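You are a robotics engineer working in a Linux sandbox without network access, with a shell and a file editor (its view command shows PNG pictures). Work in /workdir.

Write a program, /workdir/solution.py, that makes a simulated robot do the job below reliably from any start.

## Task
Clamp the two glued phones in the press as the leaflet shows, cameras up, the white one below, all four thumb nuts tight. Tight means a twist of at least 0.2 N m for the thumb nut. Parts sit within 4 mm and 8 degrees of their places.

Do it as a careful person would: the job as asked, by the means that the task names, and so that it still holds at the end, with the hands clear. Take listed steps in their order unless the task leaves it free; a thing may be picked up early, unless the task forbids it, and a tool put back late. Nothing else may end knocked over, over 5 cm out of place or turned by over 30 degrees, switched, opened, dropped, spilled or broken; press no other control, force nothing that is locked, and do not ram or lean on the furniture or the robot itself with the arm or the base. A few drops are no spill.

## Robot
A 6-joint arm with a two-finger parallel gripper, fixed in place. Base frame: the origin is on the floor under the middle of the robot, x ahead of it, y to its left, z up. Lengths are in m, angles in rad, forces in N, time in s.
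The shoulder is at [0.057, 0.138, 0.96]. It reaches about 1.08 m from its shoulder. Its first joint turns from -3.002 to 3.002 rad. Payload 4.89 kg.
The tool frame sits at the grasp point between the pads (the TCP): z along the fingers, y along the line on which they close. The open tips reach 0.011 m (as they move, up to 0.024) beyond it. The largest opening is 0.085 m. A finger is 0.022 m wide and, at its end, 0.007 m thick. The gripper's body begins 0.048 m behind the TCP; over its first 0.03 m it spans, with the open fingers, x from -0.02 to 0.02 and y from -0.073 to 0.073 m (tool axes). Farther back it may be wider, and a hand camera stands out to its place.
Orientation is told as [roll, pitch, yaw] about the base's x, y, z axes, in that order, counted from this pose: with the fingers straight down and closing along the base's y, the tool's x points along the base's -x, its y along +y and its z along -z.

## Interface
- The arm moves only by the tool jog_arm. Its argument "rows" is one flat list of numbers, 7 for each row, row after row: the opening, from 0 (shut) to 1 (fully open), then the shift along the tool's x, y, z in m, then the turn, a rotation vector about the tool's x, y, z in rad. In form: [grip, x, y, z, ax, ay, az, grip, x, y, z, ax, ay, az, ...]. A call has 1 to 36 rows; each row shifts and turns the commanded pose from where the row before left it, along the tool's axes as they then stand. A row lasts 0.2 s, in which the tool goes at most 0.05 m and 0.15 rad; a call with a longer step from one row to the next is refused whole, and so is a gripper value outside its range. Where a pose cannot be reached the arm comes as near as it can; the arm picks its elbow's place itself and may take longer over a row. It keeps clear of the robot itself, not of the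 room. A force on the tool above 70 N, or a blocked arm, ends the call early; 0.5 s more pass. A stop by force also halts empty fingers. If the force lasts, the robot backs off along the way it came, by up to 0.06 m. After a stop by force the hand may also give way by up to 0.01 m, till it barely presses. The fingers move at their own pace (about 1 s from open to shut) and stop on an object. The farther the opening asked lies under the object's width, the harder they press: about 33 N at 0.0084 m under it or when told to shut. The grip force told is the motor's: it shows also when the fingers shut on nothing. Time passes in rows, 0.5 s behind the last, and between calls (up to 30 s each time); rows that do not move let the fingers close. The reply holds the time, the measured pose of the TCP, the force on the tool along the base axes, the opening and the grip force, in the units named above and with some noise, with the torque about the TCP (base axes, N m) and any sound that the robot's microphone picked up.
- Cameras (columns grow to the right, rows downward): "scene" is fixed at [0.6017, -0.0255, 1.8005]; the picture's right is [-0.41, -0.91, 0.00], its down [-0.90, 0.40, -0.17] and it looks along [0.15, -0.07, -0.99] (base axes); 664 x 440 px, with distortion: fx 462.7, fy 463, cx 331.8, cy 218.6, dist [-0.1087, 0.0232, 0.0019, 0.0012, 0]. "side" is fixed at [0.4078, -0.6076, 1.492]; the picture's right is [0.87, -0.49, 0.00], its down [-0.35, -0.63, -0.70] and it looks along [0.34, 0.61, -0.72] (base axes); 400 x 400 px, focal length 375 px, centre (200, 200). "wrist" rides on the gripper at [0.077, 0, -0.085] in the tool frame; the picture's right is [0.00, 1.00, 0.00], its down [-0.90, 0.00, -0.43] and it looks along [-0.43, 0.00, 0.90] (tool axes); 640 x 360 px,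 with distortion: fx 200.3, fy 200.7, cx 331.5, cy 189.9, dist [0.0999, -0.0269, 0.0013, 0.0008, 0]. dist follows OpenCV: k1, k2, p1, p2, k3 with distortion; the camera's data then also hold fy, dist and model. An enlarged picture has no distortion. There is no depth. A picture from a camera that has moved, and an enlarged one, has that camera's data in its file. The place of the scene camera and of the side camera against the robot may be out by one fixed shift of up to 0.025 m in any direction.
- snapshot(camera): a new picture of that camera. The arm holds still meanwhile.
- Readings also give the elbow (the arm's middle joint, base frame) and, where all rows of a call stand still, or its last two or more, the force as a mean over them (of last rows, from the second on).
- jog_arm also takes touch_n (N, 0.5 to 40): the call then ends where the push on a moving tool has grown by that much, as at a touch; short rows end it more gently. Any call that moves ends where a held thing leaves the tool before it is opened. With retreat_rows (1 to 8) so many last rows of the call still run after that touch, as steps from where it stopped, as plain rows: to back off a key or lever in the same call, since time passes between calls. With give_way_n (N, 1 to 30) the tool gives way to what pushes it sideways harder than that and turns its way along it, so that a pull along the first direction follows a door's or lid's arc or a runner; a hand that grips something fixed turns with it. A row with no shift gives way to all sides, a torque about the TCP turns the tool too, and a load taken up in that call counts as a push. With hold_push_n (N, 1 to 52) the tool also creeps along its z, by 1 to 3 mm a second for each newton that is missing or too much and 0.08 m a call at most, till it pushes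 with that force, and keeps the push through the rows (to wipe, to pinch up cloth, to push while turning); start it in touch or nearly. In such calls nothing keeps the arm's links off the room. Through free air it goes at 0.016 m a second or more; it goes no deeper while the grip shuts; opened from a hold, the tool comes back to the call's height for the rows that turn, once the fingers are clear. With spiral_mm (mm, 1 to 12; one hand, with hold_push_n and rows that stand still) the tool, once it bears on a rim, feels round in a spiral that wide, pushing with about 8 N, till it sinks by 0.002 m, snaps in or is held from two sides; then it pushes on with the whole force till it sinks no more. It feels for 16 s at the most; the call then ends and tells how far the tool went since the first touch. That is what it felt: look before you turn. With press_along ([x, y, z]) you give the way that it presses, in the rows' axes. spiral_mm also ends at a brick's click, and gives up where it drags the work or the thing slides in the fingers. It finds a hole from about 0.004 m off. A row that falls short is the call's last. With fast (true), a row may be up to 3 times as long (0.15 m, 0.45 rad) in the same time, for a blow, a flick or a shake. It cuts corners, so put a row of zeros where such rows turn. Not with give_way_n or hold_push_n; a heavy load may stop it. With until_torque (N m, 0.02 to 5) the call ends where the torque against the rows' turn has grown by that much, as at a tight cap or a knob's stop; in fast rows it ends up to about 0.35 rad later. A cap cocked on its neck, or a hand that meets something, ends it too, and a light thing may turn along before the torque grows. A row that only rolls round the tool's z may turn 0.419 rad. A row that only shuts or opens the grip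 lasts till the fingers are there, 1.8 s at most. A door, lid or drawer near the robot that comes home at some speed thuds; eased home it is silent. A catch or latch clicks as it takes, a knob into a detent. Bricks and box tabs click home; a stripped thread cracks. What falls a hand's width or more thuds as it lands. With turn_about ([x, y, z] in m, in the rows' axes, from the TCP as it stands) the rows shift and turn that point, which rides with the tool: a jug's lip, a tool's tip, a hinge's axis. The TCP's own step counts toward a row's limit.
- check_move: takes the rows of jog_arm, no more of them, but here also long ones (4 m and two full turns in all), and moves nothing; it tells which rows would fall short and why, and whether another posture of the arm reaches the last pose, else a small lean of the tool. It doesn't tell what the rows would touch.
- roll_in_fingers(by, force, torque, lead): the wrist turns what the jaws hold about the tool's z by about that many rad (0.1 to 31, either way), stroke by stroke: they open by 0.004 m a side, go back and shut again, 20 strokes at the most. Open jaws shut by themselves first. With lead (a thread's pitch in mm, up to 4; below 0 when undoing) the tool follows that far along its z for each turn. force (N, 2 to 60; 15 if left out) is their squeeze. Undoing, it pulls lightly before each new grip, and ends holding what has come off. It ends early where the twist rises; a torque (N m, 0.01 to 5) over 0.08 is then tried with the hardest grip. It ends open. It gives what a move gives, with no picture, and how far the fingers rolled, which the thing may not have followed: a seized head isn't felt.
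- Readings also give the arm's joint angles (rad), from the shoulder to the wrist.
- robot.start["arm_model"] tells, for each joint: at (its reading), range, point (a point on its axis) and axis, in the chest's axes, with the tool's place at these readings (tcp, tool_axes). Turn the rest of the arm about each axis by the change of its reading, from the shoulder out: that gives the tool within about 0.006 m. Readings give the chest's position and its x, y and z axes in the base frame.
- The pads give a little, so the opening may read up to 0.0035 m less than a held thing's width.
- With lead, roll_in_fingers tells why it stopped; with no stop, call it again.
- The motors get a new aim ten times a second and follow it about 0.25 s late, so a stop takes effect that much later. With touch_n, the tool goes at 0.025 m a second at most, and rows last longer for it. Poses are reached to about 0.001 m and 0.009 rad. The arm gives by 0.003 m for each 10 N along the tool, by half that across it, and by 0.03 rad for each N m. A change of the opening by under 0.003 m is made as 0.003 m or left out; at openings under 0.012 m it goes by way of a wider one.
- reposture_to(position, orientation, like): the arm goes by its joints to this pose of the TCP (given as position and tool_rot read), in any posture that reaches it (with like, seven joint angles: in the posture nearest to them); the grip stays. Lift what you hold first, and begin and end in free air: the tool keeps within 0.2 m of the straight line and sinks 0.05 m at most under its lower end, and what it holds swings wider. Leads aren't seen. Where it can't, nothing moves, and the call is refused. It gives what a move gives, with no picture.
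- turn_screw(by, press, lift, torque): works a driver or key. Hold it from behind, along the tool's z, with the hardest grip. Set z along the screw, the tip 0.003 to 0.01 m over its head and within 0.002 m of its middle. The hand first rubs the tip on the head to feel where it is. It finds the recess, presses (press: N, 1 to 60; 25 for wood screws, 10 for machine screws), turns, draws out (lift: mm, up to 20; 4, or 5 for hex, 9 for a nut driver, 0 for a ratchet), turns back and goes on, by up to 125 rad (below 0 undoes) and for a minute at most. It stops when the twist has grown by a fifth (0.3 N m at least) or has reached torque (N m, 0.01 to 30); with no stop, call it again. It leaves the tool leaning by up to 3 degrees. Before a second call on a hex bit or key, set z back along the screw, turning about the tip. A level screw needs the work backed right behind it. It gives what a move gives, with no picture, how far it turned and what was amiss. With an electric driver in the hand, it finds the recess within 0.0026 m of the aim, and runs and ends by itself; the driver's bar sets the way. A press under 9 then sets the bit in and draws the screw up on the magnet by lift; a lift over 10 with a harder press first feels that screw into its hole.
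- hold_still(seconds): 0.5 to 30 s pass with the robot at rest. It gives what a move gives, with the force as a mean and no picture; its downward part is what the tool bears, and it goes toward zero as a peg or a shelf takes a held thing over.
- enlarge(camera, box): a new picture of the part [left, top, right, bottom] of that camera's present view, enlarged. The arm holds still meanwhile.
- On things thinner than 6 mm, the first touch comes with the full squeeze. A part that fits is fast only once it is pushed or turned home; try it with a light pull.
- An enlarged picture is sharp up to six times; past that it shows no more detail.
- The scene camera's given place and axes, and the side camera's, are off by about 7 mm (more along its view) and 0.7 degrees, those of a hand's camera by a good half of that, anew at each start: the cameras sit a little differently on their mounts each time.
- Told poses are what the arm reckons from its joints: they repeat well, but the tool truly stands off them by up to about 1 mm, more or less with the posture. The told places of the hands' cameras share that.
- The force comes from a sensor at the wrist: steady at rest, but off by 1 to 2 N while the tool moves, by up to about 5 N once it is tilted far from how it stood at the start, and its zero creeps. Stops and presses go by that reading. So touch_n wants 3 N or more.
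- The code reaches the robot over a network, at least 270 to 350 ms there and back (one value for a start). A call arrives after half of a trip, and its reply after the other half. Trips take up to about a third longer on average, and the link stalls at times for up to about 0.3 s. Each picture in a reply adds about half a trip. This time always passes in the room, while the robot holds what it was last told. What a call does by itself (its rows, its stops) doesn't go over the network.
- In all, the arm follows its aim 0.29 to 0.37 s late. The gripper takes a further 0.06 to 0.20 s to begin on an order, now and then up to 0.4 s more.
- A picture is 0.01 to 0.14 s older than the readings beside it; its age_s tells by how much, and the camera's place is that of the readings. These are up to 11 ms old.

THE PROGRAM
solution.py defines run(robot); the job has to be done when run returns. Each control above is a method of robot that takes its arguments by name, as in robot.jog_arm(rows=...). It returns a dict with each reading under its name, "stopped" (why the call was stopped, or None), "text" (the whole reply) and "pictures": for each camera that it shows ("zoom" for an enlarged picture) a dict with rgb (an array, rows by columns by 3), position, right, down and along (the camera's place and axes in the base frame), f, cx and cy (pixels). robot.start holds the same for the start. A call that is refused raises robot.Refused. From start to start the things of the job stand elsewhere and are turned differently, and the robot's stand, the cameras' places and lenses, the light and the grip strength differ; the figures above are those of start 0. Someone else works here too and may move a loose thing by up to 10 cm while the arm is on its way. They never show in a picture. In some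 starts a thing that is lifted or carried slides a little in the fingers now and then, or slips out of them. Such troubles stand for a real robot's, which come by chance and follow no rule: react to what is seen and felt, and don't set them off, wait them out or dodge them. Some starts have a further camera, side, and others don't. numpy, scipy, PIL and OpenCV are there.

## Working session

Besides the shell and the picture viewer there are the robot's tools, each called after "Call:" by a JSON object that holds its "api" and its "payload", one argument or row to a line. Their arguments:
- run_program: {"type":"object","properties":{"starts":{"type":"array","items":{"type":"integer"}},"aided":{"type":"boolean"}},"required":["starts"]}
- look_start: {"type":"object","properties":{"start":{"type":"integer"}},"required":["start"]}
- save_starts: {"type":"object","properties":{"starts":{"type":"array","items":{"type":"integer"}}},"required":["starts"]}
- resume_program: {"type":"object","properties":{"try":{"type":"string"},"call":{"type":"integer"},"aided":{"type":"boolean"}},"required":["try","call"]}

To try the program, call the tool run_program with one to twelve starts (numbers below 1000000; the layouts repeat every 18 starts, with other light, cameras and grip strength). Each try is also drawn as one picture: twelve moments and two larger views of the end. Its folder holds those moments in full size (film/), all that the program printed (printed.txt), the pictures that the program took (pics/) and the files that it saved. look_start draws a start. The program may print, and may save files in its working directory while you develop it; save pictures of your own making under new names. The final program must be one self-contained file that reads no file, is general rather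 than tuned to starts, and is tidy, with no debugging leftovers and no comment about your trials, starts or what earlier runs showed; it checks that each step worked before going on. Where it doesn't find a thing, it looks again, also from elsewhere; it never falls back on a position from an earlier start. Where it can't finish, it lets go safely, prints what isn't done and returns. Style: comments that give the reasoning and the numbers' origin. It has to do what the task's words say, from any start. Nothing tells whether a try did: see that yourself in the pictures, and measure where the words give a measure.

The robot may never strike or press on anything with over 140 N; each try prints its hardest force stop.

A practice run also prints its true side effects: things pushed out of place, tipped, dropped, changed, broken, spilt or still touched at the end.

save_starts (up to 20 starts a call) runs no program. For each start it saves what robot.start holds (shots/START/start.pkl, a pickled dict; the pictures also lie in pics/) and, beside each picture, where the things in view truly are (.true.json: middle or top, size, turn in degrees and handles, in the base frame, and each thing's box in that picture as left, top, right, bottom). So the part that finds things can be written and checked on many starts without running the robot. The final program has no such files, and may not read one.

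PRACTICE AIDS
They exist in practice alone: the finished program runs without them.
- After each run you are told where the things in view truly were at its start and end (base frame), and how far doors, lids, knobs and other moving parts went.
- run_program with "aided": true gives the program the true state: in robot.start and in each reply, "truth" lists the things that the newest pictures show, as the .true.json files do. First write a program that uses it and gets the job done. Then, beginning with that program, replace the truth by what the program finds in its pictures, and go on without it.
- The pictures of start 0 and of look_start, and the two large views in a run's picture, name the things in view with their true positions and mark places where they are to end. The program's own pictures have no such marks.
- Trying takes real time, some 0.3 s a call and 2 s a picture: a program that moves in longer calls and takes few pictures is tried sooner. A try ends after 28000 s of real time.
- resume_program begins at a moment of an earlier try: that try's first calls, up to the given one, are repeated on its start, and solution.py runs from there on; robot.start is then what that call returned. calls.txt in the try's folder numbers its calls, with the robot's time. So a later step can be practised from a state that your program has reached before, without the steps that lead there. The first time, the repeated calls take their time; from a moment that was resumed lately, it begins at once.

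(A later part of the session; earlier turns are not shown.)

```bash
cd /workdir && cat parts/00*.py parts/10_geometry.py parts/15_debug.py
```

```text
"""Clamp two glued phones in the glue press, step by step as its leaflet shows.

Order: two stop pins, pad, white phone, pad, green phone, pad, press plate, four
buffer sleeves, four thumb nuts.

The scene camera gives a rough map of the bench. The hand camera, calibrated on the
press base, measures each part before it is gripped and again in the fingers, and the
hand is then placed so that the part, not the tool, meets its seat. A part that has been
moved or has slipped out is sought from several sides, gripped as it lies and, if need be,
set upright on the mat first.

Units are m, rad, N and s. A pose is a 4 x 4 matrix in the robot's base frame. A part's
own frame has its origin in the middle of its underside, x along its length and z up.
"""
from collections import namedtuple
from functools import lru_cache
from itertools import product

import cv2
import numpy as np
from scipy.ndimage import map_coordinates
from scipy.spatial.transform import Rotation

MM = 1e-3
DEG = np.pi / 180
UP = np.array([0.0, 0.0, 1.0])


class Trouble(Exception):
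    """A step that could not be done, in words for the final report."""


# ---------------------------------------------------------------- geometry

def turn(vector):
    return Rotation.from_rotvec(vector).as_matrix()


def turn_between(a, b):
    """The shortest rotation vector from one unit vector to another."""
    axis = np.cross(a, b)
    return axis / max(np.linalg.norm(axis), 1e-9) * np.arccos(np.clip(np.dot(a, b), -1, 1))


def heading(yaw):
    return np.array([np.cos(yaw), np.sin(yaw), 0.0])


def pose(position=(0, 0, 0), axes=None):
    frame = np.eye(4)
    frame[:3, 3] = position
    if axes is not None:
        frame[:3, :3] = axes
    return frame


def flat(x, y, z, yaw=0.0):
    return pose((x, y, z), turn([0, 0, yaw]))


def shifted(frame, by):
    return pose(frame[:3, 3] + by, frame[:3, :3])


def inverse(frame):
    return pose(-frame[:3, :3].T @ frame[:3, 3], frame[:3, :3].T)


def apply(frame, points):
    return np.asarray(points) @ frame[:3, :3].T + frame[:3, 3]


def nudge(six):
    """The pose change for a shift and a rotation vector."""
    return pose(six[:3], turn(six[3:]))


def change(start, end):
    """The shift and rotation vector from one pose to another, in the first one's axes."""
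    step = inverse(start) @ end
    return np.r_[step[:3, 3], Rotation.from_matrix(step[:3, :3]).as_rotvec()]


def yaw_of(frame):
    return np.arctan2(frame[1, 0], frame[0, 0])


def lean_of(frame):
    """The angle between a part's z and the vertical."""
    return np.arccos(np.clip(frame[2, 2], -1, 1))


def wrap(angle):
    return (angle + np.pi) % (2 * np.pi) - np.pi


def angle_between(a, b):
    return np.linalg.norm(change(a, b)[3:])


def raised(frame, height):
    return shifted(frame, [0, 0, height])


def apart(a, b):
    """The level distance between two poses."""
    return float(np.hypot(*(a[:2, 3] - b[:2, 3])))


def ring(radius, z, half=(0.0, 0.0), centre=(0.0, 0.0)):
    """Points round a circle or, with half sizes, round a rectangle with such corners."""
    angle = (np.arange(48) + 0.5) * np.pi / 24
    way = np.c_[np.cos(angle), np.sin(angle)]
    xy = radius * way + np.sign(way) * np.maximum(np.array(half) - radius, 0) + centre
    return np.c_[xy, np.full(len(xy), z)]


def in_mm(*sizes):
    return np.array(sizes) * MM


def slab(width, height, radius, bevel):
    return [ring(radius - inset, z, np.array([128 * MM, width]) / 2 - inset)
            for z, inset in ((0, bevel), (bevel, 0), (height - bevel, 0), (height, bevel))]


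def drum(radius, low, high, bevel):
    return [ring(radius - inset, z)
            for z, inset in ((low, bevel), (low + bevel, 0), (high - bevel, 0), (high, bevel))]


def block(size, *levels):
    return [ring(0, z, np.array(size[:2]) / 2) for z in levels]


def filling(size, grow=0.0):
    """Points all through a box or a drum, and which of them lie on its sides."""
    counts = np.rint(size / np.cbrt(size.prod() / 100)).astype(int).clip(2) + 1
    unit = np.stack(np.meshgrid(*(np.linspace(-1, 1, n) for n in counts)), -1).reshape(-1, 3)
    outward = np.abs(unit[:, :2]).max(1)
    if size[0] == size[1]:
        unit[:, :2] *= (outward / np.hypot(*unit[:, :2].T).clip(1e-9))[:, None]
    return unit * (size / 2 + grow) + UP * size[2] / 2, outward == 1


class Kind:
    """A kind of part: its colour, its shape and how it is gripped.

    `pieces` are the corners of its convex pieces, the main one first; `blocks` are the same
    as (z, size) of boxes and drums; `rims` are sharp edges on its top and its underside.
    """

    def __init__(self, name, tint, size, pieces, blocks=None, rims=(), width=None,
                 tip_height=None, reversible=False):
        self.name = name
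        self.tint = tint
        self.size = size
        self.pieces = [np.vstack(piece) for piece in pieces]
        self.body = self.pieces[0]
        self.middle = UP * (self.body[:, 2].min() + self.body[:, 2].max()) / 2
        self.blocks = blocks or [(0, size)]
        self.rims = rims
        self.round = size[0] == size[1]
        self.width = width or size[1]    # as the gripper reads it
        self.tip_height = tip_height     # of the finger tips over the part's underside
        self.reversible = reversible     # the same either way up

    def turned_over(self, frame):
        return frame @ pose(2 * self.middle, turn([np.pi, 0, 0]))


# ---------------------------------------------------------------- the kit

# All sizes are measured in calibrated hand camera pictures. The press's x points to the
# right as seen from the robot, its y to the leaflet; heights count from the bench top.
BASE_SIZE = in_mm(180.3, 100.3, 18)
PIN_HOLES = in_mm((-70, 0, 6), (70, 0, 6))                 # where a seated pin's foot is
RACK_SIZE = in_mm(80, 28, 18)
RACK_HOLES = in_mm((-20, 0, 4), (20, 0, 4))
STUDS = in_mm((48, 33.5), (-48, -33.5), (-48, 33.5), (48, -33.5))    # in crosswise order
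STUD_SIZE = in_mm(8, 8, 92.6)
THREAD_PITCH = 1.25 * MM                                   # M8
PLATE_SIZE = in_mm(132, 90.4, 6)
PHONE_LENS = in_mm(-45, 16, 10)                            # far left corner in the leaflet

BASE = Kind("press base", "grey", BASE_SIZE, [block(BASE_SIZE, BASE_SIZE[2])])
RACK = Kind("pin rack", "dark", RACK_SIZE, [block(RACK_SIZE, 0, RACK_SIZE[2])])
PAD = Kind("silicone pad", "red", in_mm(128, 57, 8), [slab(*in_mm(57, 8, 7, 1))],
           width=55 * MM, tip_height=1.5 * MM, reversible=True)
SQUEEZED_PAD = Kind(PAD.name, "red", PAD.size, [slab(*in_mm(54.8, 8, 7, 1))])
PHONES = WHITE, GREEN = [
    Kind(f"{tint} phone", tint, in_mm(128, 57, 10), [slab(*in_mm(57, 10, 7.5, 1.8))],
         tip_height=1.7 * MM) for tint in ("white", "green")]
PLATE = Kind("press plate", "dark", PLATE_SIZE,
             [block(PLATE_SIZE, 0, PLATE_SIZE[2]), drum(*in_mm(12, 6, 32, 1))],
             blocks=[(0, PLATE_SIZE), (6 * MM, in_mm(24, 24, 26))],
             rims=[ring(5.1 * MM, z, centre=stud) for stud in STUDS for z in in_mm(0, 6)],
             width=24 * MM, tip_height=11 * MM)
PIN = Kind("stop pin", "brass", in_mm(10, 10, 54), [drum(*in_mm(5, 0, 54, 1.2))],
           rims=[ring(3.7 * MM, z) for z in in_mm(0, 54)], tip_height=36 * MM, reversible=True)
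SLEEVE = Kind("buffer sleeve", "brass", in_mm(18, 18, 14), [drum(*in_mm(9.1, 0, 14, 0.8))],
              rims=[ring(4.4 * MM, z) for z in in_mm(0, 14)], tip_height=2.5 * MM, reversible=True)
NUT = Kind("thumb nut", "brass", in_mm(27, 27, 15),
           [drum(*in_mm(13.1, 5, 15, 0.4)), drum(*in_mm(8, 0, 5, 0.4))],
           blocks=[(5 * MM, in_mm(27, 27, 10)), (0, in_mm(16, 16, 5))],
           rims=[ring(4.3 * MM, z) for z in in_mm(0, 15)], width=26 * MM, tip_height=3 * MM)
# An A3 sheet on a stand, leaning back by 25 degrees.
LEAFLET = Kind("leaflet", "white", in_mm(420, 1, 297),
               [[in_mm((x, 0, 0), (x, 125.5, 269)) for x in (-210, 210)]])


class Part:
    """A part and its pose: on the bench, or in the hand's frame while it is held."""

    def __init__(self, kind, frame, strayed=False):
        self.kind = kind
        self.frame = frame
        self.strayed = strayed           # found by a search: it may lie anyhow
        self.lens_evidence = 0.0

    def middle(self):
        return apply(self.frame, self.kind.middle)

    def outline(self):
        return apply(self.frame, np.vstack(self.kind.pieces))

    def solids(self):
        return [(self.frame @ pose(UP * z), size) for z, size in self.kind.blocks]

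    def cloud(self, grow=0.0):
        return np.vstack([apply(frame, filling(size, grow)[0]) for frame, size in self.solids()])

    def note_lens(self, view, hand=np.eye(4)):
        """Turn a phone's frame end for end if its lens is seen at the other end."""
        if self.kind in PHONES:
            # Glare can whiten the lens in one view, so all views count together.
            self.lens_evidence += lens_end(view, hand @ self.frame)
            if self.lens_evidence < 0:
                self.frame = self.frame @ flat(0, 0, 0, np.pi)
                self.lens_evidence *= -1
import time as _time  #DBG
_DBG = {"arm": None, "n": 0, "t0": _time.time()}  #DBG
def log(*a):  #DBG
    t = _DBG["arm"].reading["time_s"] if _DBG["arm"] else 0  #DBG
    with open("log.txt", "a") as f: print(f"{t:6.1f}", *a, file=f)  #DBG
def show(f):  #DBG
    return f"{np.round(f[:3, 3] / MM, 1)} {np.round(Rotation.from_matrix(f[:3, :3]).as_rotvec() / DEG, 1)}"  #DBG
def sketch(view, items, tag):  #DBG
    im = np.clip(view.rgb[:, :, ::-1], 0, 255).astype(np.uint8).copy()  #DBG
    im[view.clear == 0, 1] = np.minimum(im[view.clear == 0, 1].astype(int) + 25, 255)  #DBG
    for kind, fr in items:  #DBG
        for u in view.project(apply(fr, contour(view, kind, fr)[0])):  #DBG
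            if abs(u).max() < 5000: cv2.circle(im, (int(round(u[0])), int(round(u[1]))), 1, (255, 0, 255), -1)  #DBG
    _DBG["n"] += 1  #DBG
    cv2.imwrite(f"s{_DBG['n']:03d}_{tag.replace(' ', '_')}.jpg", im)  #DBG
    return f"s{_DBG['n']:03d}"  #DBG
def sheet(views, part):  #DBG
    ims = []  #DBG
    for view in views:  #DBG
        im = np.clip(view.rgb[:, :, ::-1], 0, 255).astype(np.uint8).copy()  #DBG
        for u in view.project(apply(part.frame, contour(view, part.kind, part.frame, 60)[0])):  #DBG
            if abs(u).max() < 5000: cv2.circle(im, (int(round(u[0])), int(round(u[1]))), 0 if part.kind.round else 1, (255, 0, 255), -1)  #DBG
        ims.append(cv2.resize(im, (640, 358))[:, 140:500])  #DBG
    _DBG["n"] += 1  #DBG
    cv2.imwrite(f"s{_DBG['n']:03d}_found.jpg", np.hstack(ims))  #DBG
    return f"s{_DBG['n']:03d}"  #DBG
def dump(kind, spot, views, job):  #DBG
    import pickle  #DBG
    vs = [dict(vars(v), rgb=np.clip(v.rgb, 0, 255).astype(np.uint8), soft=None) for v in views]  #DBG
    parts = lambda ps: [(p.kind.name, p.frame, p.strayed) for p in ps]  #DBG
    pickle.dump(dict(kind=kind.name, spot=spot, views=vs, loose=parts(job.loose), mounted=parts(job.mounted), rack=job.rack and job.rack.frame, press=job.press, mat=job.mat, surroundings=job.surroundings, aim=job.arm.aim, truth=_DBG.get("truth")), open(f"s{_DBG['n'] + 1:03d}.pkl", "wb"))  #DBG
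def check_truth(part):  #DBG
    things = [t for t in _DBG.get("truth") or [] if part.kind.name.split()[-1] in str(t.get("name"))]  #DBG
    if not things: return ""  #DBG
    c = apply(part.frame, UP * max(z + s[2] for z, s in part.kind.blocks) / 2)  #DBG
    t = min(things, key=lambda t: np.linalg.norm(t["centre"] - c))  #DBG
    return f"TRUTH off {np.round((c - t['centre']) / MM)} tilt {t.get('tilt')}"  #DBGcat: 'parts/00*.py': No such file or directory
```

```bash
cd /workdir && cat parts/20_vision.py parts/30_finding.py
```

```text
# ---------------------------------------------------------------- pictures

class View:
    """A picture with its camera. `mount` corrects the told pose, `gain` the colour cast."""

    def __init__(self, picture, mount, gain=1.0):
        self.rgb = (picture["rgb"] * gain).astype(np.float32)
        self.soft = cv2.GaussianBlur(self.rgb, (0, 0), 0.8)
        axes = np.array([picture["right"], picture["down"], picture["along"]], float).T
        self.told = pose(picture["position"], Rotation.from_matrix(axes).as_matrix())
        self.camera = self.told @ mount
        self.focal = np.array([picture["f"], picture.get("fy", picture["f"])], float)
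        # The told centre counts from the picture's corner, arrays from a pixel's middle.
        self.centre = np.array([picture["cx"], picture["cy"]], float) - 0.5
        self.dist = picture.get("dist")
        self.clear = np.ones(self.rgb.shape[:2], np.uint8)

    def project(self, points, camera=None):
        camera = self.camera if camera is None else camera
        local = (np.asarray(points) - camera[:3, 3]) @ camera[:3, :3]
        xy = local[..., :2] / np.maximum(local[..., 2:], 1 * MM)
        if self.dist is not None:
            k1, k2, p1, p2, k3 = self.dist
            x, y = xy[..., 0], xy[..., 1]
            r2 = x * x + y * y
            held = np.minimum(r2, 3.5)   # the polynomial folds back beyond the picture
            gain = 1 + held * (k1 + held * (k2 + held * k3))
            xy = np.stack([x * gain + 2 * p1 * x * y + p2 * (r2 + 2 * x * x),
                           y * gain + 2 * p2 * x * y + p1 * (r2 + 2 * y * y)], -1)
        return xy * self.focal + self.centre

    def scale(self, point):
        """Pixels per metre at a point."""
        return self.focal[0] / max((point - self.camera[:3, 3]) @ self.camera[:3, 2], 0.02)

    def margin(self, point):
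        """How far inside the picture's border a point is seen, in pixels."""
        uv = self.project(point)
        return min(*uv, *(self.clear.shape[::-1] - uv))

    def paint(self, image, corners, value):
        """Fill a convex body's outline in an image of this view's size."""
        outline = cv2.convexHull(np.clip(self.project(corners), -2e4, 2e4).astype(np.int32))
        cv2.fillConvexPoly(image, outline, value)

    def hide(self, corners):
        """Mark what lies behind a convex body as unseen."""
        self.paint(self.clear, corners, 0)

    def facing(self, frame):
        """Which face of a part is in view: 1 its top, -1 its underside, 0 neither."""
        height = frame[:3, 2] @ (self.camera[:3, 3] - frame[:3, 3])
        return np.sign(height) * (abs(height) > 0.05)

    def sees(self, uv):
        height, width = self.clear.shape
        u, v = np.rint(uv[..., 0]).astype(int), np.rint(uv[..., 1]).astype(int)
        inside = (u > 1) & (u < width - 2) & (v > 1) & (v < height - 2)
        return inside & (self.clear[np.clip(v, 0, height - 1), np.clip(u, 0, width - 1)] > 0)

    def sample(self, uv):
        return np.stack([map_coordinates(self.soft[..., c], [uv[..., 1], uv[..., 0]], order=1,
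                                         mode="nearest") for c in range(3)], -1)

    def colour(self, frame, points):
        """The median colour at those of a part's points that are in view, or None."""
        uv = self.project(apply(frame, points))
        uv = uv[self.sees(uv)]
        return np.median(self.sample(uv), 0) if len(uv) > len(points) / 4 else None


def contour(view, kind, frame, count=160):
    """Points (part frame) on the edges that the view should show, with their normals."""
    def seen(points):
        return view.project(apply(frame, points)).astype(np.float32)

    def spaced(loop, number):
        loop = np.vstack([loop, loop[:1]])
        step = np.diff(seen(loop).astype(float), axis=0)
        length = np.linalg.norm(step, axis=1) + 1e-9
        run = np.r_[0, np.cumsum(length)]
        at = (np.arange(number) + 0.5) / number * run[-1]
        i = np.searchsorted(run, at) - 1
        return np.c_[loop[i] + (loop[i + 1] - loop[i]) * ((at - run[i]) / length[i])[:, None],
                     np.c_[step[i, 1], -step[i, 0]] / length[i, None]]

    hulls = [piece[cv2.convexHull(seen(piece), returnPoints=False)[:, 0]] for piece in kind.pieces]
    edges = [spaced(hull, number) for hull, number in zip(hulls, (count, count // 2))]
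    if len(hulls) > 1:
        # Only the outline of both pieces together is sure to show.
        edges = [edge[[cv2.pointPolygonTest(other, uv.tolist(), False) < 0 for uv in seen(edge[:, :3])]]
                 for edge, other in zip(edges, map(seen, hulls[::-1]))]
    rims = [rim for rim in kind.rims if (1 if rim[0, 2] else -1) == view.facing(frame)]
    edges = np.vstack(edges + [spaced(rim, count // 3 // len(rims)) for rim in rims])
    return edges[:, :3], edges[:, 3:]


def find_edges(view, uv, normals, reach):
    """The colour step on each normal within `reach` pixels: its place and if it is there."""
    steps = np.linspace(-reach, reach, 2 * int(min(max(2 * reach, 6), 24)) + 1)
    across = normals[:, None] * steps[None, :, None] + uv[:, None]
    ahead = view.sample(across + 0.6 * normals[:, None])
    behind = view.sample(across - 0.6 * normals[:, None])
    slope = np.linalg.norm(ahead - behind, axis=2)
    peak = (slope[:, 1:-1] >= slope[:, :-2]) & (slope[:, 1:-1] >= slope[:, 2:])
    # Of two steps of like strength the nearer is meant.
    best = np.argmax(peak * slope[:, 1:-1] * (1 - 0.6 * (steps[1:-1] / reach) ** 2), 1) + 1
    row = np.arange(len(uv))
    low, top, high = (slope[row, best + k] for k in (-1, 0, 1))
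    offset = steps[best] + (steps[1] - steps[0]) * np.clip(
        0.5 * (low - high) / np.minimum(low - 2 * top + high, -1e-6), -1, 1)
    # Grain alone gives steps of about 2 levels, more in bright places.
    level = ahead[row, best].mean(1)
    found = peak[row, best - 1] & (top > 3.5 + 0.025 * level) & view.sees(uv)
    return uv + normals * offset[:, None], found


class Edges:
    """The edges that a view shows within `reach` of where a part's should be."""

    def __init__(self, view, kind, frame, reach, count=160):
        self.view = view
        self.scale = view.scale(frame[:3, 3])
        points, normals = contour(view, kind, frame, count)
        uv = view.project(apply(frame, points))
        self.expected = max(view.sees(uv).sum(), 0.45 * len(uv))
        uv, found = find_edges(view, uv, normals, reach * self.scale)
        self.points, self.normals, self.uv = points[found], normals[found], uv[found]

    def misses(self, frame, camera=None):
        off = self.view.project(apply(frame, self.points), camera) - self.uv
        return (off * self.normals).sum(1) / self.scale


def solve(misses, spread, start, width):
    """Robust least squares for misses(x) (in m), x being held near 0 by its `spread`."""
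    free = np.flatnonzero(spread)
    x = np.array(start, float)
    for _ in range(4):
        miss = misses(x)
        slopes = np.stack([(misses(x + 1e-5 * np.eye(len(x))[i]) - miss) / 1e-5 for i in free], 1)
        # Neighbouring edge points share their errors: each counts as good to 1 mm only.
        weight = 1 / (1 + (miss / width) ** 2) / MM ** 2
        hold = 1 / spread[free] ** 2
        x[free] -= np.linalg.solve(slopes.T @ (slopes * weight[:, None]) + np.diag(hold),
                                   slopes.T @ (weight * miss) + hold * x[free])
    return x


def best_guess(view, kind, frame, pivot, guesses, grain):
    """Of many changes to a part's pose, the one that lays its edges on the picture's."""
    shrink = min(1.0, 1.5 / (view.scale(frame[:3, 3]) * grain))
    small = cv2.resize(view.rgb, None, fx=shrink, fy=shrink, interpolation=cv2.INTER_AREA)
    small = cv2.GaussianBlur(np.log(small + 25), (0, 0), 0.8)
    down, right = np.gradient(small, axis=(0, 1))
    points, normals = contour(view, kind, frame, 90)
    points = apply(inverse(pivot) @ frame, points)
    moved = np.einsum("gij,pj->gpi", turn(guesses[:, 3:]), points) + guesses[:, None, :3]
    uv = view.project(apply(pivot, moved))
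    seen = view.sees(uv)
    u, v = (np.clip(np.rint((uv[..., i] + 0.5) * shrink - 0.5), 0, small.shape[1 - i] - 1)
            .astype(int) for i in (0, 1))
    slope = np.linalg.norm(right[v, u] * normals[:, :1] + down[v, u] * normals[:, 1:], axis=2)
    score = (seen * slope / (slope + 0.12)).sum(1) / np.maximum(seen.sum(1), 0.5 * len(points))
    span = np.maximum(np.abs(guesses).max(0), 1e-9)
    return guesses[np.argmax(score * (1 - 0.08 * np.linalg.norm(guesses / span, axis=1)))]


def grid(**ranges):
    """All pose changes within the given (lowest, highest, step) of x, y, z, pitch and yaw."""
    axes = [np.arange(ranges[name][0], ranges[name][1] + 1e-9, ranges[name][2])
            if name in ranges else [0.0] for name in ("x", "y", "z", "roll", "pitch", "yaw")]
    return np.stack(np.meshgrid(*axes), -1).reshape(-1, 6)


def fit(views, kind, frame, spread, pivot, guesses=None, grain=1 * MM):
    """Lay a part's edges on the pictures'. Gives its pose and the share of edges that fit.

    The part is moved along and about the axes of `pivot`: first by the best of `guesses`,
    then finely. `spread` tells how far off each of the six may be (0: known).
    """
    # Views from different postures of the arm agree to about 1 mm only.
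    fine = max(0.35 * MM if len(views) == 1 else 0.9 * MM, 0.7 / views[0].scale(frame[:3, 3]))
    local = inverse(pivot) @ frame

    def placed(x):
        return pivot @ nudge(x) @ local

    def misses(x):
        at = placed(x)
        return np.concatenate([edge.misses(at) for edge in edges])

    x = np.zeros(6) if guesses is None else best_guess(views[0], kind, frame, pivot, guesses, grain)
    for reach in np.maximum([2.5 * grain, 1.5 * grain, 2.5 * fine, 0], 2 * fine):
        edges = [Edges(view, kind, placed(x), reach) for view in views]
        if len(misses(x)) < 20:
            return frame, 0.0
        x = solve(misses, np.array(spread, float), x, reach / 4)
    return placed(x), float((np.abs(misses(x)) < fine).sum() / sum(edge.expected for edge in edges))
# ---------------------------------------------------------------- finding parts

# Each camera is balanced so that the blue mat has this colour. Then the ranges of
# ln(red / green), ln(green / blue) and the mean ln(level) below tell the parts apart.
MAT_COLOUR = np.array([60, 84, 113])
TINTS = {
    "blue": ((-0.6, -0.16), (-0.6, -0.13), (3.5, 5.4)),
    "grey": ((-0.12, 0.12), (-0.12, 0.14), (4.15, 6.5)),
    "white": ((-0.07, 0.06), (-0.07, 0.09), (5.0, 6.5)),
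    "dark": ((-0.17, 0.12), (-0.17, 0.14), (1.0, 4.15)),
    "red": ((0.55, 1.5), (0.0, 0.8), (3.3, 5.4)),
    "green": ((-1.3, -0.28), (0.1, 0.7), (3.5, 5.4)),
    "brass": ((0.07, 0.45), (0.42, 2.5), (3.2, 5.7)),
}


def likeness(rgb, tint, slack=0.0):
    """How well colours match a tint, from 0 to 1; `slack` widens its ranges."""
    log = np.log(rgb + 6.0)
    values = (log[..., 0] - log[..., 1], log[..., 1] - log[..., 2], log.mean(-1))
    like = 1.0
    for value, (low, high), blur in zip(values, TINTS[tint], (0.06, 0.08, 0.2)):
        like = like * np.clip(np.minimum(value - low, high - value) / blur + 0.5 + slack, 0, 1)
    return like


def largest_patch(mask):
    count, labels = cv2.connectedComponents(mask.astype(np.uint8))
    return labels == 1 + np.argmax(np.bincount(labels.ravel(), minlength=count + 1)[1:])


def mat_pixels(view):
    mat = largest_patch(likeness(view.soft, "blue") > 0.5)
    return mat if mat.mean() > 0.01 else None


def tint_share(view, kind, frame):
    """The share of a part's face that has the part's tint in a view."""
    middle = kind.body.mean(0)
    points = middle + (kind.body - middle) * np.where(np.arange(len(kind.body)) % 2, 0.55, 0.8)[:, None]
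    uv = view.project(apply(frame, points))
    uv = uv[view.sees(uv)]
    return float(likeness(view.sample(uv), kind.tint, 0.7).mean()) if len(uv) > 10 else 0.0


def tint_map(views, tint, centre, half, cell):
    """A level square seen from above: its points, and their likeness to a tint."""
    ticks = np.arange(-half, half, cell)
    x, y = np.meshgrid(ticks, ticks)
    points = np.stack([x, y, np.zeros_like(x)], -1) + centre
    total, count = np.zeros_like(x), np.zeros_like(x)
    for view in views:
        uv = view.project(points).clip(-10, 1e4).astype(np.float32)
        seen = view.sees(uv)
        total += seen * likeness(cv2.remap(view.soft, uv[..., 0], uv[..., 1], cv2.INTER_LINEAR), tint)
        count += seen
    return points, (total / np.maximum(count, 1)).astype(np.float32)


def patches(views, kind, centre, half):
    """Resting poses at which a patch of a part's tint has the part's outline, the best first."""
    cell = 1.5 * MM if kind.size[1] < 0.04 else 2.5 * MM
    points, like = tint_map(views, kind.tint, centre + kind.middle, half, cell)
    yaws = np.arange(0, np.pi, np.pi if kind.round else 6 * DEG)
    radius = int(np.linalg.norm(kind.body[:, :2], axis=1).max() / cell) + 6
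    scores = []
    for yaw in yaws:
        outline = apply(flat(0, 0, 0, yaw), kind.body)[:, :2] / cell + radius
        outside = np.ones((2 * radius + 1,) * 2, np.uint8)
        cv2.fillConvexPoly(outside, cv2.convexHull(np.rint(outline).astype(np.int32)), 0)
        gap = cv2.distanceTransform(outside, cv2.DIST_L2, 3)
        inside, band = gap == 0, (gap > 1.5) & (gap < 4.5)
        scores.append(cv2.filter2D(like, -1, inside / inside.sum() - band / band.sum()))
    score, best = np.max(scores, 0), np.argmax(scores, 0)
    found = []
    while score.max() > 0.4 and len(found) < 24:
        row, column = np.unravel_index(np.argmax(score), score.shape)
        frame = flat(*points[row, column, :2], centre[2], yaws[best[row, column]])
        found.append((float(score[row, column]), frame))
        # No second part can have its middle within half a width of this one.
        outline = (apply(frame, kind.body) - points[0, 0])[:, :2] / cell
        outline = cv2.convexHull(np.rint(outline).astype(np.int32))
        cv2.fillConvexPoly(score, outline, 0)
        cv2.polylines(score, [outline], True, 0, int(0.8 * kind.size[1] / cell))
        score[row, column] = 0
    return found


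def refine(view, kind, frame, leeway, depth=1 * MM):
    """Fit a resting part that may be `leeway` off. Gives its pose and a score up to 1."""
    grain = max(1 * MM, 1 / view.scale(frame[:3, 3]), leeway / 10)
    ranges = {name: (-leeway, leeway, grain) for name in "xy"}
    if kind.size[0] > 0.1:
        # Shifted along its length, a long part still fits its two long edges.
        ranges["x"] = (-3 * leeway, 3 * leeway, 1.5 * grain)
    if not kind.round:
        ranges["yaw"] = (-6 * DEG, 6 * DEG, 1.5 * DEG)
    frame, share = fit([view], kind, frame, [leeway, leeway, depth, 0, 0, 0.1 * (not kind.round)],
                       frame, grid(**ranges), grain)
    return frame, share * min(1.0, 0.25 + 1.5 * tint_share(view, kind, frame))


def find(views, kind, centre, half, depth=2 * MM):
    """All resting parts of a kind within `half` of a point of the bench, as (score, pose).

    Real parts score 0.45 and more; the leaflet's drawings and other look-alikes stay
    near 0.3.
    """
    found = []
    for match, frame in patches(views, kind, centre, half):
        frame, score = refine(best_view(views, frame), kind, frame, 6 * MM, depth)
        found.append((match * score, frame))
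    return sorted((pair for pair in found if pair[0] > 0.3), key=lambda pair: -pair[0])


def blots(views, kind, centre, half):
    """Points of the bench with much of a part's tint round them, the plainest first."""
    cell = 2 * MM
    points, like = tint_map(views, kind.tint, centre + kind.middle / 2, half, cell)
    like = cv2.blur(like, (int(0.7 * kind.size[1] / cell) + 1,) * 2)
    while like.max() > 0.35:
        row, column = np.unravel_index(np.argmax(like), like.shape)
        cv2.circle(like, (int(column), int(row)), int(0.1 / cell), 0, -1)
        yield points[row, column]


def lens_end(view, frame):
    """How much darker a phone is at its lens than at the opposite corner (a log ratio)."""
    patch = ring(4 * MM, 0, in_mm(9, 4))
    here, there = (view.colour(frame, patch + PHONE_LENS * [side, side, 1]) for side in (1, -1))
    if here is None or there is None or view.facing(frame) < 1:
        return 0.0
    return float(np.log((there[1] + 6) / (here[1] + 6)))


def best_view(views, frame):
    return max(views, key=lambda view: view.margin(frame[:3, 3]))


def mat_corners(views, press):
    """The mat's lowest and highest x and y in the press's frame."""
    points, like = tint_map(views, "blue", press[:3, 3], 0.45, 3 * MM)
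    local = apply(inverse(press), points[largest_patch(like > 0.5)])
    return np.percentile(local[:, :2], (0.3, 99.7), axis=0)


def adjust(press, sights, depth):
    """The press's place and the hand camera's mounting error that suit all views of it."""
    edges = [Edges(view, BASE, frame, 2 / view.scale(frame[:3, 3]), 240) for view, frame in sights]

    def misses(x):
        frame, mount = press @ flat(*x[:4]), nudge(x[4:])
        return np.concatenate([edge.misses(frame, edge.view.told @ mount) for edge in edges])

    x = np.zeros(10)
    spread = np.array([0.01, 0.01, depth, 0.1, 0.005, 0.005, 0.005, 0.01, 0.01, 0.01])
    for width in in_mm(3, 0.8, 0.3):
        x = solve(misses, spread, x, width)
    log("adjust median miss %.2f dz %.1f" % (np.median(np.abs(misses(x))) / MM, x[2] / MM))  #DBG
    return press @ flat(*x[:4]), nudge(x[4:])


# ---------------------------------------------------------------- finding a part that lies anyhow

SEARCH_HALF = 140 * MM               # a thing may have been moved by 10 cm
UNDECIDED = 0.35                     # the likeness of what is hidden, or is a known part


class Space:
    """The space over a spot of the bench, with each cell's likeness to a part's tint.

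    A cell inside the part has that tint from all sides; a cell beside it only from some.
    """

    def __init__(self, views, kind, spot, known, solids):
        self.cell = 2 * MM if kind.round else 3 * MM
        self.corner = spot - [SEARCH_HALF + 20 * MM, SEARCH_HALF + 20 * MM, 2 * self.cell]
        extent = np.r_[2 * (spot - self.corner)[:2], 110 * MM + kind.size.max() / 2]
        self.shape = (extent / self.cell).astype(int)
        self.points = self.corner + self.cell * np.indices(self.shape).reshape(3, -1).T
        self.like = np.mean([self.seen_in(view, kind, known) for view in views], 0)
        # Nothing can lie inside the bench, the press or another part.
        likely = np.flatnonzero(self.like > 0.2)
        for solid in solids:
            self.like[likely[clearances(self.points[likely], [solid])[0] < -1 * MM]] = 0
        self.like[self.points[:, 2] < spot[2] - 1 * MM] = -0.5

    def seen_in(self, view, kind, known):
        # A phone that lies on its back shows its dark screen.
        tints = [kind.tint] + ["dark"] * (kind in PHONES)
        like = np.max([likeness(view.soft, tint, 0.4) for tint in tints], 0)
        explained = np.zeros_like(view.clear)
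        for part in sorted(known, key=lambda part: part.kind.round):     # from the bottom up
            alike = part.kind.tint in tints or (part.kind is BASE and kind is WHITE)
            view.paint(explained, part.cloud(1.5 * MM * alike), int(alike))
        like = np.where(explained, np.minimum(like, UNDECIDED), like)
        like[view.clear == 0] = UNDECIDED
        uv = view.project(self.points).clip(-10, 1e4).astype(np.float32).reshape(-1, self.shape[2], 2)
        return cv2.remap(like.astype(np.float32), uv, None, cv2.INTER_LINEAR,
                         borderValue=UNDECIDED).ravel()

    def mean_over(self, points, places, axes):
        """The mean likeness at a part's points, for many poses of it."""
        cells = np.rint((points @ axes.transpose(0, 2, 1) + places[:, None] - self.corner) / self.cell)
        return self.like[np.ravel_multi_index(cells.astype(int).T, self.shape, "clip")].mean(0)

    def likely_poses(self, kind):
        """The poses at which the part fills the tinted cells best, by many small climbs."""
        model = Part(kind, pose(-kind.middle))
        (frame, size), *_ = model.solids()
        around, sides = filling(size, 2 * self.cell)
        inside, beside = model.cloud(-1 * MM), apply(frame, around[sides])

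        def score(places, axes):
            return self.mean_over(inside, places, axes) - 0.4 * self.mean_over(beside, places, axes)

        chance = np.random.default_rng(0)
        weight = self.like.clip(0).astype(float) ** 8 + 1e-12
        places = self.points[chance.choice(len(weight), 4000, p=weight / weight.sum())]
        axes = Rotation.from_quat(chance.normal(size=(len(places), 4))).as_matrix()
        scores = score(places, axes)
        for count, stride in ((600, 1.0), (300, 0.5), (150, 0.25), (100, 0.1)):
            best = np.argsort(-scores)[:count]
            places, axes, scores = places[best], axes[best], scores[best]
            for _ in range(40):
                # Steps are scaled by the part's own extent along each of its axes.
                step = chance.normal(size=(2, count, 3)) * stride * chance.random((2, count, 1))
                new_places = places + np.einsum("nij,nj->ni", axes, step[0] * (kind.size / 5 + 4 * MM))
                new_axes = axes @ turn(0.5 * step[1])
                new_scores = score(new_places, new_axes)
                better = new_scores > scores
                places[better], axes[better] = new_places[better], new_axes[better]
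                scores[better] = new_scores[better]
        chosen = []
        for i in np.argsort(-scores):
            if all(np.linalg.norm(places[i] - places[j]) > 8 * MM
                   or abs(axes[i][:, 2] @ axes[j][:, 2]) < np.cos(20 * DEG) for j in chosen):
                chosen.append(i)
        return [(self.mean_over(inside, places[[i]], axes[[i]])[0],
                 pose(places[i], axes[i]) @ model.frame) for i in chosen[:5]]


def make_out(views, kind, spot, known, solids):
    """The part of a kind that the views show best beside the known ones, and its score."""
    found = []
    for like, frame in Space(views, kind, spot, known, solids).likely_poses(kind):
        for frame in [frame] + [kind.turned_over(frame)] * (kind in (NUT, PLATE)):
            for grain in in_mm(2.5, 1):
                frame, share = fit(views, kind, frame, [0.01] * 3 + [0.3, 0.3, 0.3 * (not kind.round)],
                                   frame @ pose(kind.middle), grain=grain)
            part = Part(kind, frame, strayed=True)
            sunk = max(spot[2] - part.outline()[:, 2].min(), -clearances(part.middle()[None], solids).min())
            log("   hypothesis like %.2f share %.2f sunk %.1f lean %.0f" % (like, share, sunk / MM, lean_of(frame) / DEG), np.round(part.middle() / MM))  #DBG
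            found.append((share * min(1.0, like / 0.6) * (sunk < 2.5 * MM), part))
    score, part = max(found, key=lambda pair: pair[0])
    if kind.reversible and part.frame[2, 2] < 0:
        part.frame = kind.turned_over(part.frame)
    if kind in PHONES:
        # Its top is the face that shows a lens; if the upper face has none, it is the screen.
        upward = part.frame if part.frame[2, 2] > 0 else kind.turned_over(part.frame)
        ends = [lens_end(view, upward) for view in views if view.facing(upward) > 0]
        part.frame = upward if abs(sum(ends)) > 0.25 * len(ends) else kind.turned_over(upward)
        for view in views:
            part.note_lens(view)
        log("   lens", np.round(ends, 2))  #DBG
    return score, part


def settled(part, level):
    """A fitted pose without its small errors: within 4 degrees of level or plumb, it is so."""
    kind, frame = part.kind, part.frame
    lean = lean_of(frame)
    excess = lean - np.rint(lean / (90 * DEG)) * 90 * DEG
    towards_up = turn_between(frame[:3, 2], UP) / max(lean, 1e-9)
    if abs(excess) < 4 * DEG:
        frame = pose(part.middle(), turn(towards_up * excess) @ frame[:3, :3]) @ pose(-kind.middle)
    if kind.round and 4 * DEG < lean < 176 * DEG:
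        # Its turn about its own axis is free: let its x be level.
        frame = frame @ flat(0, 0, 0, np.arctan2(towards_up @ frame[:3, 1], towards_up @ frame[:3, 0]))
    height = Part(kind, frame).outline()[:, 2].min() - level
    return raised(frame, -height) if height < 1.5 * MM else frame
```

```bash
cd /workdir && cat parts/40_arm.py parts/50_room.py
```

```text
# ---------------------------------------------------------------- the arm

DOWN = np.diag([-1.0, 1.0, -1.0])    # the tool's axes, straight down at yaw 0
FULL_OPENING = 85 * MM
ROLL_LIMIT = 2.9                     # the last joint ends at 3.05
SWING_LIMIT = -1.85                  # the robot's own body stops the first joint at -1.9
LONGEST_ROW = 48 * MM


def tip_reach(opening):
    """How far the tips stand beyond the TCP: 11 mm open, 24 mm shut, on 57.5 mm links."""
    return np.sqrt((57.5 * MM) ** 2 - (opening / 2 - 5.7 * MM) ** 2) - 33 * MM


def hand_pose(position, yaw, lean=(0, 0, 0)):
    return pose(position, turn([0, 0, yaw]) @ turn(lean) @ DOWN)


def yaw_and_lean(hand):
    """The inverse of hand_pose."""
    lean = turn_between(-UP, hand[:3, 2])
    yaw = yaw_of(turn(-lean) @ hand[:3, :3] @ DOWN)
    return yaw, turn([0, 0, -yaw]) @ lean


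def hand_lean(hand):
    return np.pi - lean_of(hand)


def backed(hand, distance):
    """The hand drawn back along its own axis."""
    return shifted(hand, -distance * hand[:3, 2])


class Arm:
    """Moves the hand to poses. jog_arm takes steps, so the commanded pose is kept here."""

    def __init__(self, robot):
        self.robot = robot
        self.reading = robot.start
        self.aim = self.measured()
        self.opening = FULL_OPENING
        model = robot.start["arm_model"]
        column, shoulder, _, elbow, wrist, knuckle, flange = np.array(model["point"])
        across = np.array(model["axis"][1])
        self.shoulder = column + robot.start["chest position"]
        self.offset = (knuckle - column) @ across
        self.span = sum(np.linalg.norm(np.cross(link, across))
                        for link in (elbow - shoulder, wrist - elbow))
        roll_axis = np.array(model["axis"][6])
        self.wrist_link = np.linalg.norm(np.cross(flange - knuckle, roll_axis))
        self.hand_length = (model["tcp"] - knuckle) @ roll_axis

    def measured(self):
        axes = Rotation.from_euler("xyz", self.reading["tool_rot"]).as_matrix() @ DOWN
        return pose(self.reading["position"], axes)

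    def wrist(self, hand):
        """The middles of the wrist's three housings, and the first joint's angle."""
        knuckle = backed(hand, self.hand_length)[:3, 3]
        radius = max(np.hypot(*(knuckle - self.shoulder)[:2]), self.offset)
        first = self.bearing(knuckle) - np.arcsin(self.offset / radius)
        across = heading(first + np.pi / 2)
        link = np.cross(hand[:3, 2], across)
        corner = knuckle - self.wrist_link * link / np.linalg.norm(link)
        return np.array([knuckle, corner, corner - self.offset * across]), first

    def posture(self, hand):
        """For a pose of the hand: the reach to spare, and the first and last joint's angle."""
        housings, first = self.wrist(hand)
        across = heading(first + np.pi / 2)
        last = np.arctan2(np.cross(across, hand[:3, 1]) @ hand[:3, 2], across @ hand[:3, 1])
        return self.span - np.linalg.norm(housings[2] - self.shoulder), first, last

    def bearing(self, point):
        """The direction of a point from the arm's first axis."""
        return np.arctan2(point[1] - self.shoulder[1], point[0] - self.shoulder[0])

    def within_reach(self, hand):
        """The pose, drawn in towards the robot as far as need be."""
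        while self.posture(hand)[0] < 4 * MM:
            hand = shifted(hand, -2 * MM * heading(self.bearing(hand[:3, 3])))
        return hand

    def send(self, poses, last_opening=None, **guards):
        """Go through the poses, a row each. Gives why the arm stopped, or None."""
        rows = []
        for goal in poses:
            count = int(np.linalg.norm((goal - self.aim)[:3, 3]) / LONGEST_ROW) + 1
            for left in range(count, 0, -1):
                step = change(self.aim, goal) / left
                self.aim = self.aim @ nudge(step)
                rows.append((self.aim, [self.opening / FULL_OPENING, *step]))
        if last_opening is not None:
            self.opening = float(np.clip(last_opening, 0, FULL_OPENING))
            rows.append((self.aim, [self.opening / FULL_OPENING, *np.zeros(6)]))
        for first in range(0, len(rows), 36):
            aims, numbers = zip(*rows[first:first + 36])
            self.aim = aims[-1]
            self.reading = self.robot.jog_arm(rows=np.round(numbers, 9).ravel().tolist(), **guards)
            if self.reading["stopped"]:
                break
        self.follow()
        return self.reading["stopped"]

    def follow(self):
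        """Keep the commanded pose in step with the readings.

        A stop resets it, and so does a row that falls short: such a gap is taken over whole.
        Gaps under 1 mm and 1 degree are mostly friction in the joints and are averaged out.
        """
        gap = change(self.aim, self.measured())
        plain = np.abs(gap) > np.repeat([1 * MM, 1 * DEG], 3)
        self.aim = self.aim @ nudge(gap * np.where(plain, 1.0, 0.3))

    def is_at(self, hand):
        here = self.measured()
        return (np.linalg.norm((here - hand)[:3, 3]) < 4 * MM
                and angle_between(here, hand) < 2 * DEG)

    def path(self, start, goal, step=36 * MM):
        """Poses straight from one to another, turning the way round that the last joint allows."""
        (yaw, lean), (last_yaw, last_lean) = map(yaw_and_lean, (start, goal))
        twist, last_twist = (first - last for _, first, last in map(self.posture, (start, goal)))
        swing = last_twist - twist + wrap(last_yaw - yaw - last_twist + twist)
        way = goal[:3, 3] - start[:3, 3]
        length = np.linalg.norm(way)
        angle = abs(swing) + np.linalg.norm(last_lean - lean)
        count = int(max(length / step, angle / 0.14)) + 1
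        shares = list(np.arange(1, count + 1) / count)
        # A long row is only followed to 1 mm; after a last row of 4 mm it is 0.2 mm.
        if length / count > 8 * MM:
            shares.insert(-1, 1 - 4 * MM / length)
        return [self.within_reach(hand_pose(start[:3, 3] + share * way, yaw + share * swing,
                                            lean + share * (last_lean - lean)))
                for share in shares]

    def move(self, goal, step=36 * MM, rest=0, **guards):
        poses = self.path(self.aim, goal, step)
        return self.send(poses + poses[-1:] * rest, **guards)

    def settle(self, goal, point):
        """Come down to a pose so exactly that a point of the hand is within 0.45 mm."""
        for _ in range(3):
            if self.move(goal, rest=2):
                return
            miss = apply(self.measured(), point) - apply(goal, point)
            log("settle", np.round(miss / MM, 2))  #DBG
            if np.hypot(*miss[:2]) < 0.45 * MM:
                return
            self.move(raised(goal, 4 * MM))
        self.move(goal)

    def grip(self, opening):
        return self.send([], opening)

    def use(self, skill, **arguments):
        """Call one of the robot's own skills, after which the commanded pose is unknown."""
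        self.reading = skill(**arguments)
        self.follow()
        return self.reading

    def width(self):
        return self.reading["gripper_width"]
# ---------------------------------------------------------------- room for the hand

FINGER_HALF_WIDTH = 11 * MM
FINGER_PLAY = 9 * MM                 # the fingers open by this much round a part
PUSH_GAP = 6 * MM                    # the fingers come down this far behind what they push
HOUSING_RADIUS = 60 * MM             # of the wrist's joints
MAX_LEAN = 60.5 * DEG                # beyond it the hand's body would meet the bench

# A pose of the hand with a cost for being less than ideal. `width` is what lies between the
# fingers; a `square` grasp holds a part by its sides, so that its pose is known afterwards.
Option = namedtuple("Option", "hand cost width square", defaults=[True])


def finger_sections(width):
    """Cuts through one finger as (z, half x, inner y, outer y), from the tip backwards."""
    tip, inner = tip_reach(width), width / 2
    return [(tip, FINGER_HALF_WIDTH, inner, inner + 7.5 * MM),
            (tip - 20 * MM, FINGER_HALF_WIDTH, inner, inner + 12 * MM),
            (tip - 40 * MM, 14 * MM, inner, inner + 22 * MM),
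            (-48 * MM, 20 * MM, inner, inner + 31 * MM)]


@lru_cache(maxsize=64)
def hand_cloud(width):
    """Points on the hand, with the room that the fingers need to open from `width`."""
    cuts = np.array(finger_sections(width)) + [0, 0, 0, FINGER_PLAY / 2]
    body = in_mm((-48, 20, 0, 0), (-78, 30, 0, 73), (-110, 40, 0, 60), (-200, 45, 0, 45))
    body[0, 3] = cuts[-1, 3]
    points = []
    for sections, across in ((cuts, 3), (body, 9)):
        for a, b in zip(sections, sections[1:]):
            for z, half, inner, outer in np.linspace(a, b, 4):
                points += [(x, side * y, z) for x in np.linspace(-half, half, 5)
                           for y in np.linspace(inner, outer, across) for side in (1, -1)]
    camera = product(in_mm(50, 65, 80, 97), in_mm(-20, -7, 7, 20), in_mm(-110, -90, -72))
    return np.unique(np.round(points + list(camera), 6), axis=0)


def clearances(points, solids):
    """The distance from each (pose, size) to each point; below zero inside."""
    frames, sizes = (np.array(column) for column in zip(*solids))
    local = (points - frames[:, None, :3, 3]) @ frames[:, :3, :3]
    x, y, z = local.transpose(2, 0, 1)
    half_x, half_y, half_z = sizes.T[..., None] / 2
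    beside = np.where(half_x == half_y, np.hypot(x, y) - half_x,
                      np.maximum(np.abs(x) - half_x, np.abs(y) - half_y))
    return np.maximum(beside, np.abs(z - half_z) - half_z)


def grasps(part):
    """Poses of the hand round an upright part.

    A leaning hand reaches farther, but mostly has to set the part down and take it anew.
    """
    kind, frame = part.kind, part.frame
    if kind.round or kind is PLATE:
        yaws, offsets = np.arange(36) * 10 * DEG, [0]
    else:
        yaws, offsets = yaw_of(frame) + np.array([0, np.pi]), in_mm(0, -10, 10, -20, 20)
    for yaw, tilt in product(yaws, np.arange(-45, 46, 5) * DEG):
        axes = hand_pose((0, 0, 0), yaw, (0, tilt, 0))[:3, :3]
        # The lower corner of a leaning finger comes near the part's middle.
        slope = axes[2, 0]
        x = -np.clip(12 * MM * slope, -7 * MM, 7 * MM)
        height = kind.tip_height + (FINGER_HALF_WIDTH - abs(x)) * abs(slope)
        for offset in offsets:
            spot = apply(frame, [offset, 0, height]) - axes @ [x, 0, tip_reach(kind.width)]
            cost = 6 * (abs(tilt) > DEG) + 15 * abs(tilt) + abs(offset) / (6 * MM)
            yield Option(pose(spot, axes), cost, kind.width)


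def pinches(kind):
    """Where a part can be held: the points, the line of closing and the width, in its frame."""
    length, width, height = kind.size
    if kind.round or kind is PLATE:
        heights = {PIN: in_mm(9, 27, 45), PLATE: [20 * MM]}.get(kind, [kind.middle[2]])
        for yaw in np.arange(12) * 15 * DEG:
            yield [z * UP for z in heights], heading(yaw), kind.width
    else:
        yield [(x, 0, height / 2) for x in in_mm(0, -20, 20, -38, 38, -54, 54)], heading(np.pi / 2), kind.width
    if kind.round:
        yield [height / 2 * UP], UP, height
    else:
        x, y = length / 2 - 9 * MM, width / 2 - 7 * MM
        yield [(i * x, j * y, height / 2) for i in (-1, -0.5, 0, 0.5, 1) for j in (-1, 0, 1)
               if abs(i) == 1 or j], UP, height


def grasps_anyhow(part):
    """Poses of the hand round a part in any pose.

    Best are those that lean little, and from which little more lean sets the part upright.
    """
    kind, frame = part.kind, part.frame
    for points, line, width in pinches(kind):
        by_faces = line is UP
        start = heading(0) if by_faces else -UP
        # Flat sides may be met askew; the fingers then turn the part or hold it by its edges.
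        skews = [0] if kind.round or (kind is PLATE and not by_faces) else [0, -12, 12, -24, 24]
        for side, angle, skew in product((1, -1), np.arange(48) * 7.5 * DEG, np.array(skews) * DEG):
            z = turn(line * angle) @ start
            axes = frame[:3, :3] @ np.c_[np.cross(side * line, z), side * line, z] @ turn([skew, 0, 0])
            lean, slant = hand_lean(axes), np.arccos(np.clip(-z[2], -1, 1))
            if lean > MAX_LEAN:
                continue
            over = kind.reversible and slant > np.pi / 2
            cost = (3 * (lean ** 2 + (np.pi - slant if over else slant) ** 2) / (45 * DEG) ** 2
                    + abs(skew) / (3 * DEG) + 4 * (by_faces or skew != 0))
            span = round(width + 24 * MM * abs(np.sin(skew)), 4)
            for point, depth, x in product(points, in_mm(2.5, 5, 9), in_mm(0, -4, 4, -8, 8)):
                if by_faces and not kind.round and (x or depth < 4 * MM):
                    continue
                # A pin is best held near the end that will be its top.
                aside = (abs(point[2] - (9 if over else 45) * MM) / (4 * MM) if kind is PIN
                         else abs(point[0]) / (12 * MM))
                tip = tip_reach(span) - depth - width / 2 * abs(np.sin(skew))
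                yield Option(pose(apply(frame, point) - axes @ [x, 0, tip], axes),
                             cost + aside + (x / (5 * MM)) ** 2 + (10 * MM / depth) ** 2 / 5,
                             span, not (by_faces or skew))


def rests(part, width):
    """Poses of the hand that put the held part down at the origin, as upright as may be.

    Given with each is the lean that is left to the part, from which it falls onto its foot.
    """
    kind = part.kind
    righting = turn_between(-UP, part.frame[:3, 2])
    slant = np.linalg.norm(righting)
    tipping = max(np.arctan(kind.size[1] / kind.size[2]) - 19 * DEG, 1 * DEG)
    # If it cannot be righted in one go, it is laid on its side or its back at a free spot.
    for left in [*np.arange(0, tipping, 7.5 * DEG), *[np.pi / 2] * int(kind.round), np.pi]:
        if abs(slant - left) < MAX_LEAN:
            hand = pose(axes=DOWN @ turn(-righting * (1 - left / max(slant, 1e-9))))
            load = apply(hand, part.outline())
            gap = max(0, load[:, 2].min() - apply(hand, hand_cloud(width))[:, 2].min() + 1 * MM)
            hand = shifted(hand, -np.r_[load[:, :2].mean(0), load[:, 2].min() - gap])
            cost = left / (6 * DEG) + 2 * (hand_lean(hand) / (45 * DEG)) ** 2 + gap / (2 * MM)
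            for yaw in np.arange(24) * 15 * DEG:
                yield Option(flat(0, 0, 0, yaw) @ hand, cost, width)


def pushes(part, quarter, spacing):
    """Poses of the hand behind one of a part's four sides."""
    side = part.frame @ flat(0, 0, 0, quarter * np.pi / 2)
    way = side[:3, 0]
    for yaw, tilt in product(yaw_of(side) + np.array([0, np.pi]), np.arange(-45, 46, 5) * DEG):
        hand = hand_pose((0, 0, 0), yaw, (0, tilt, 0))
        points = apply(hand, hand_cloud(spacing))
        lowest = points[:, 2].min()
        front = (points[points[:, 2] < lowest + part.kind.size[2]] @ way).max()
        back = front + PUSH_GAP + part.kind.size[quarter % 2] / 2
        yield Option(shifted(hand, side[:3, 3] - back * way + [0, 0, 2.5 * MM - lowest]),
                     10 * abs(tilt), spacing)
```

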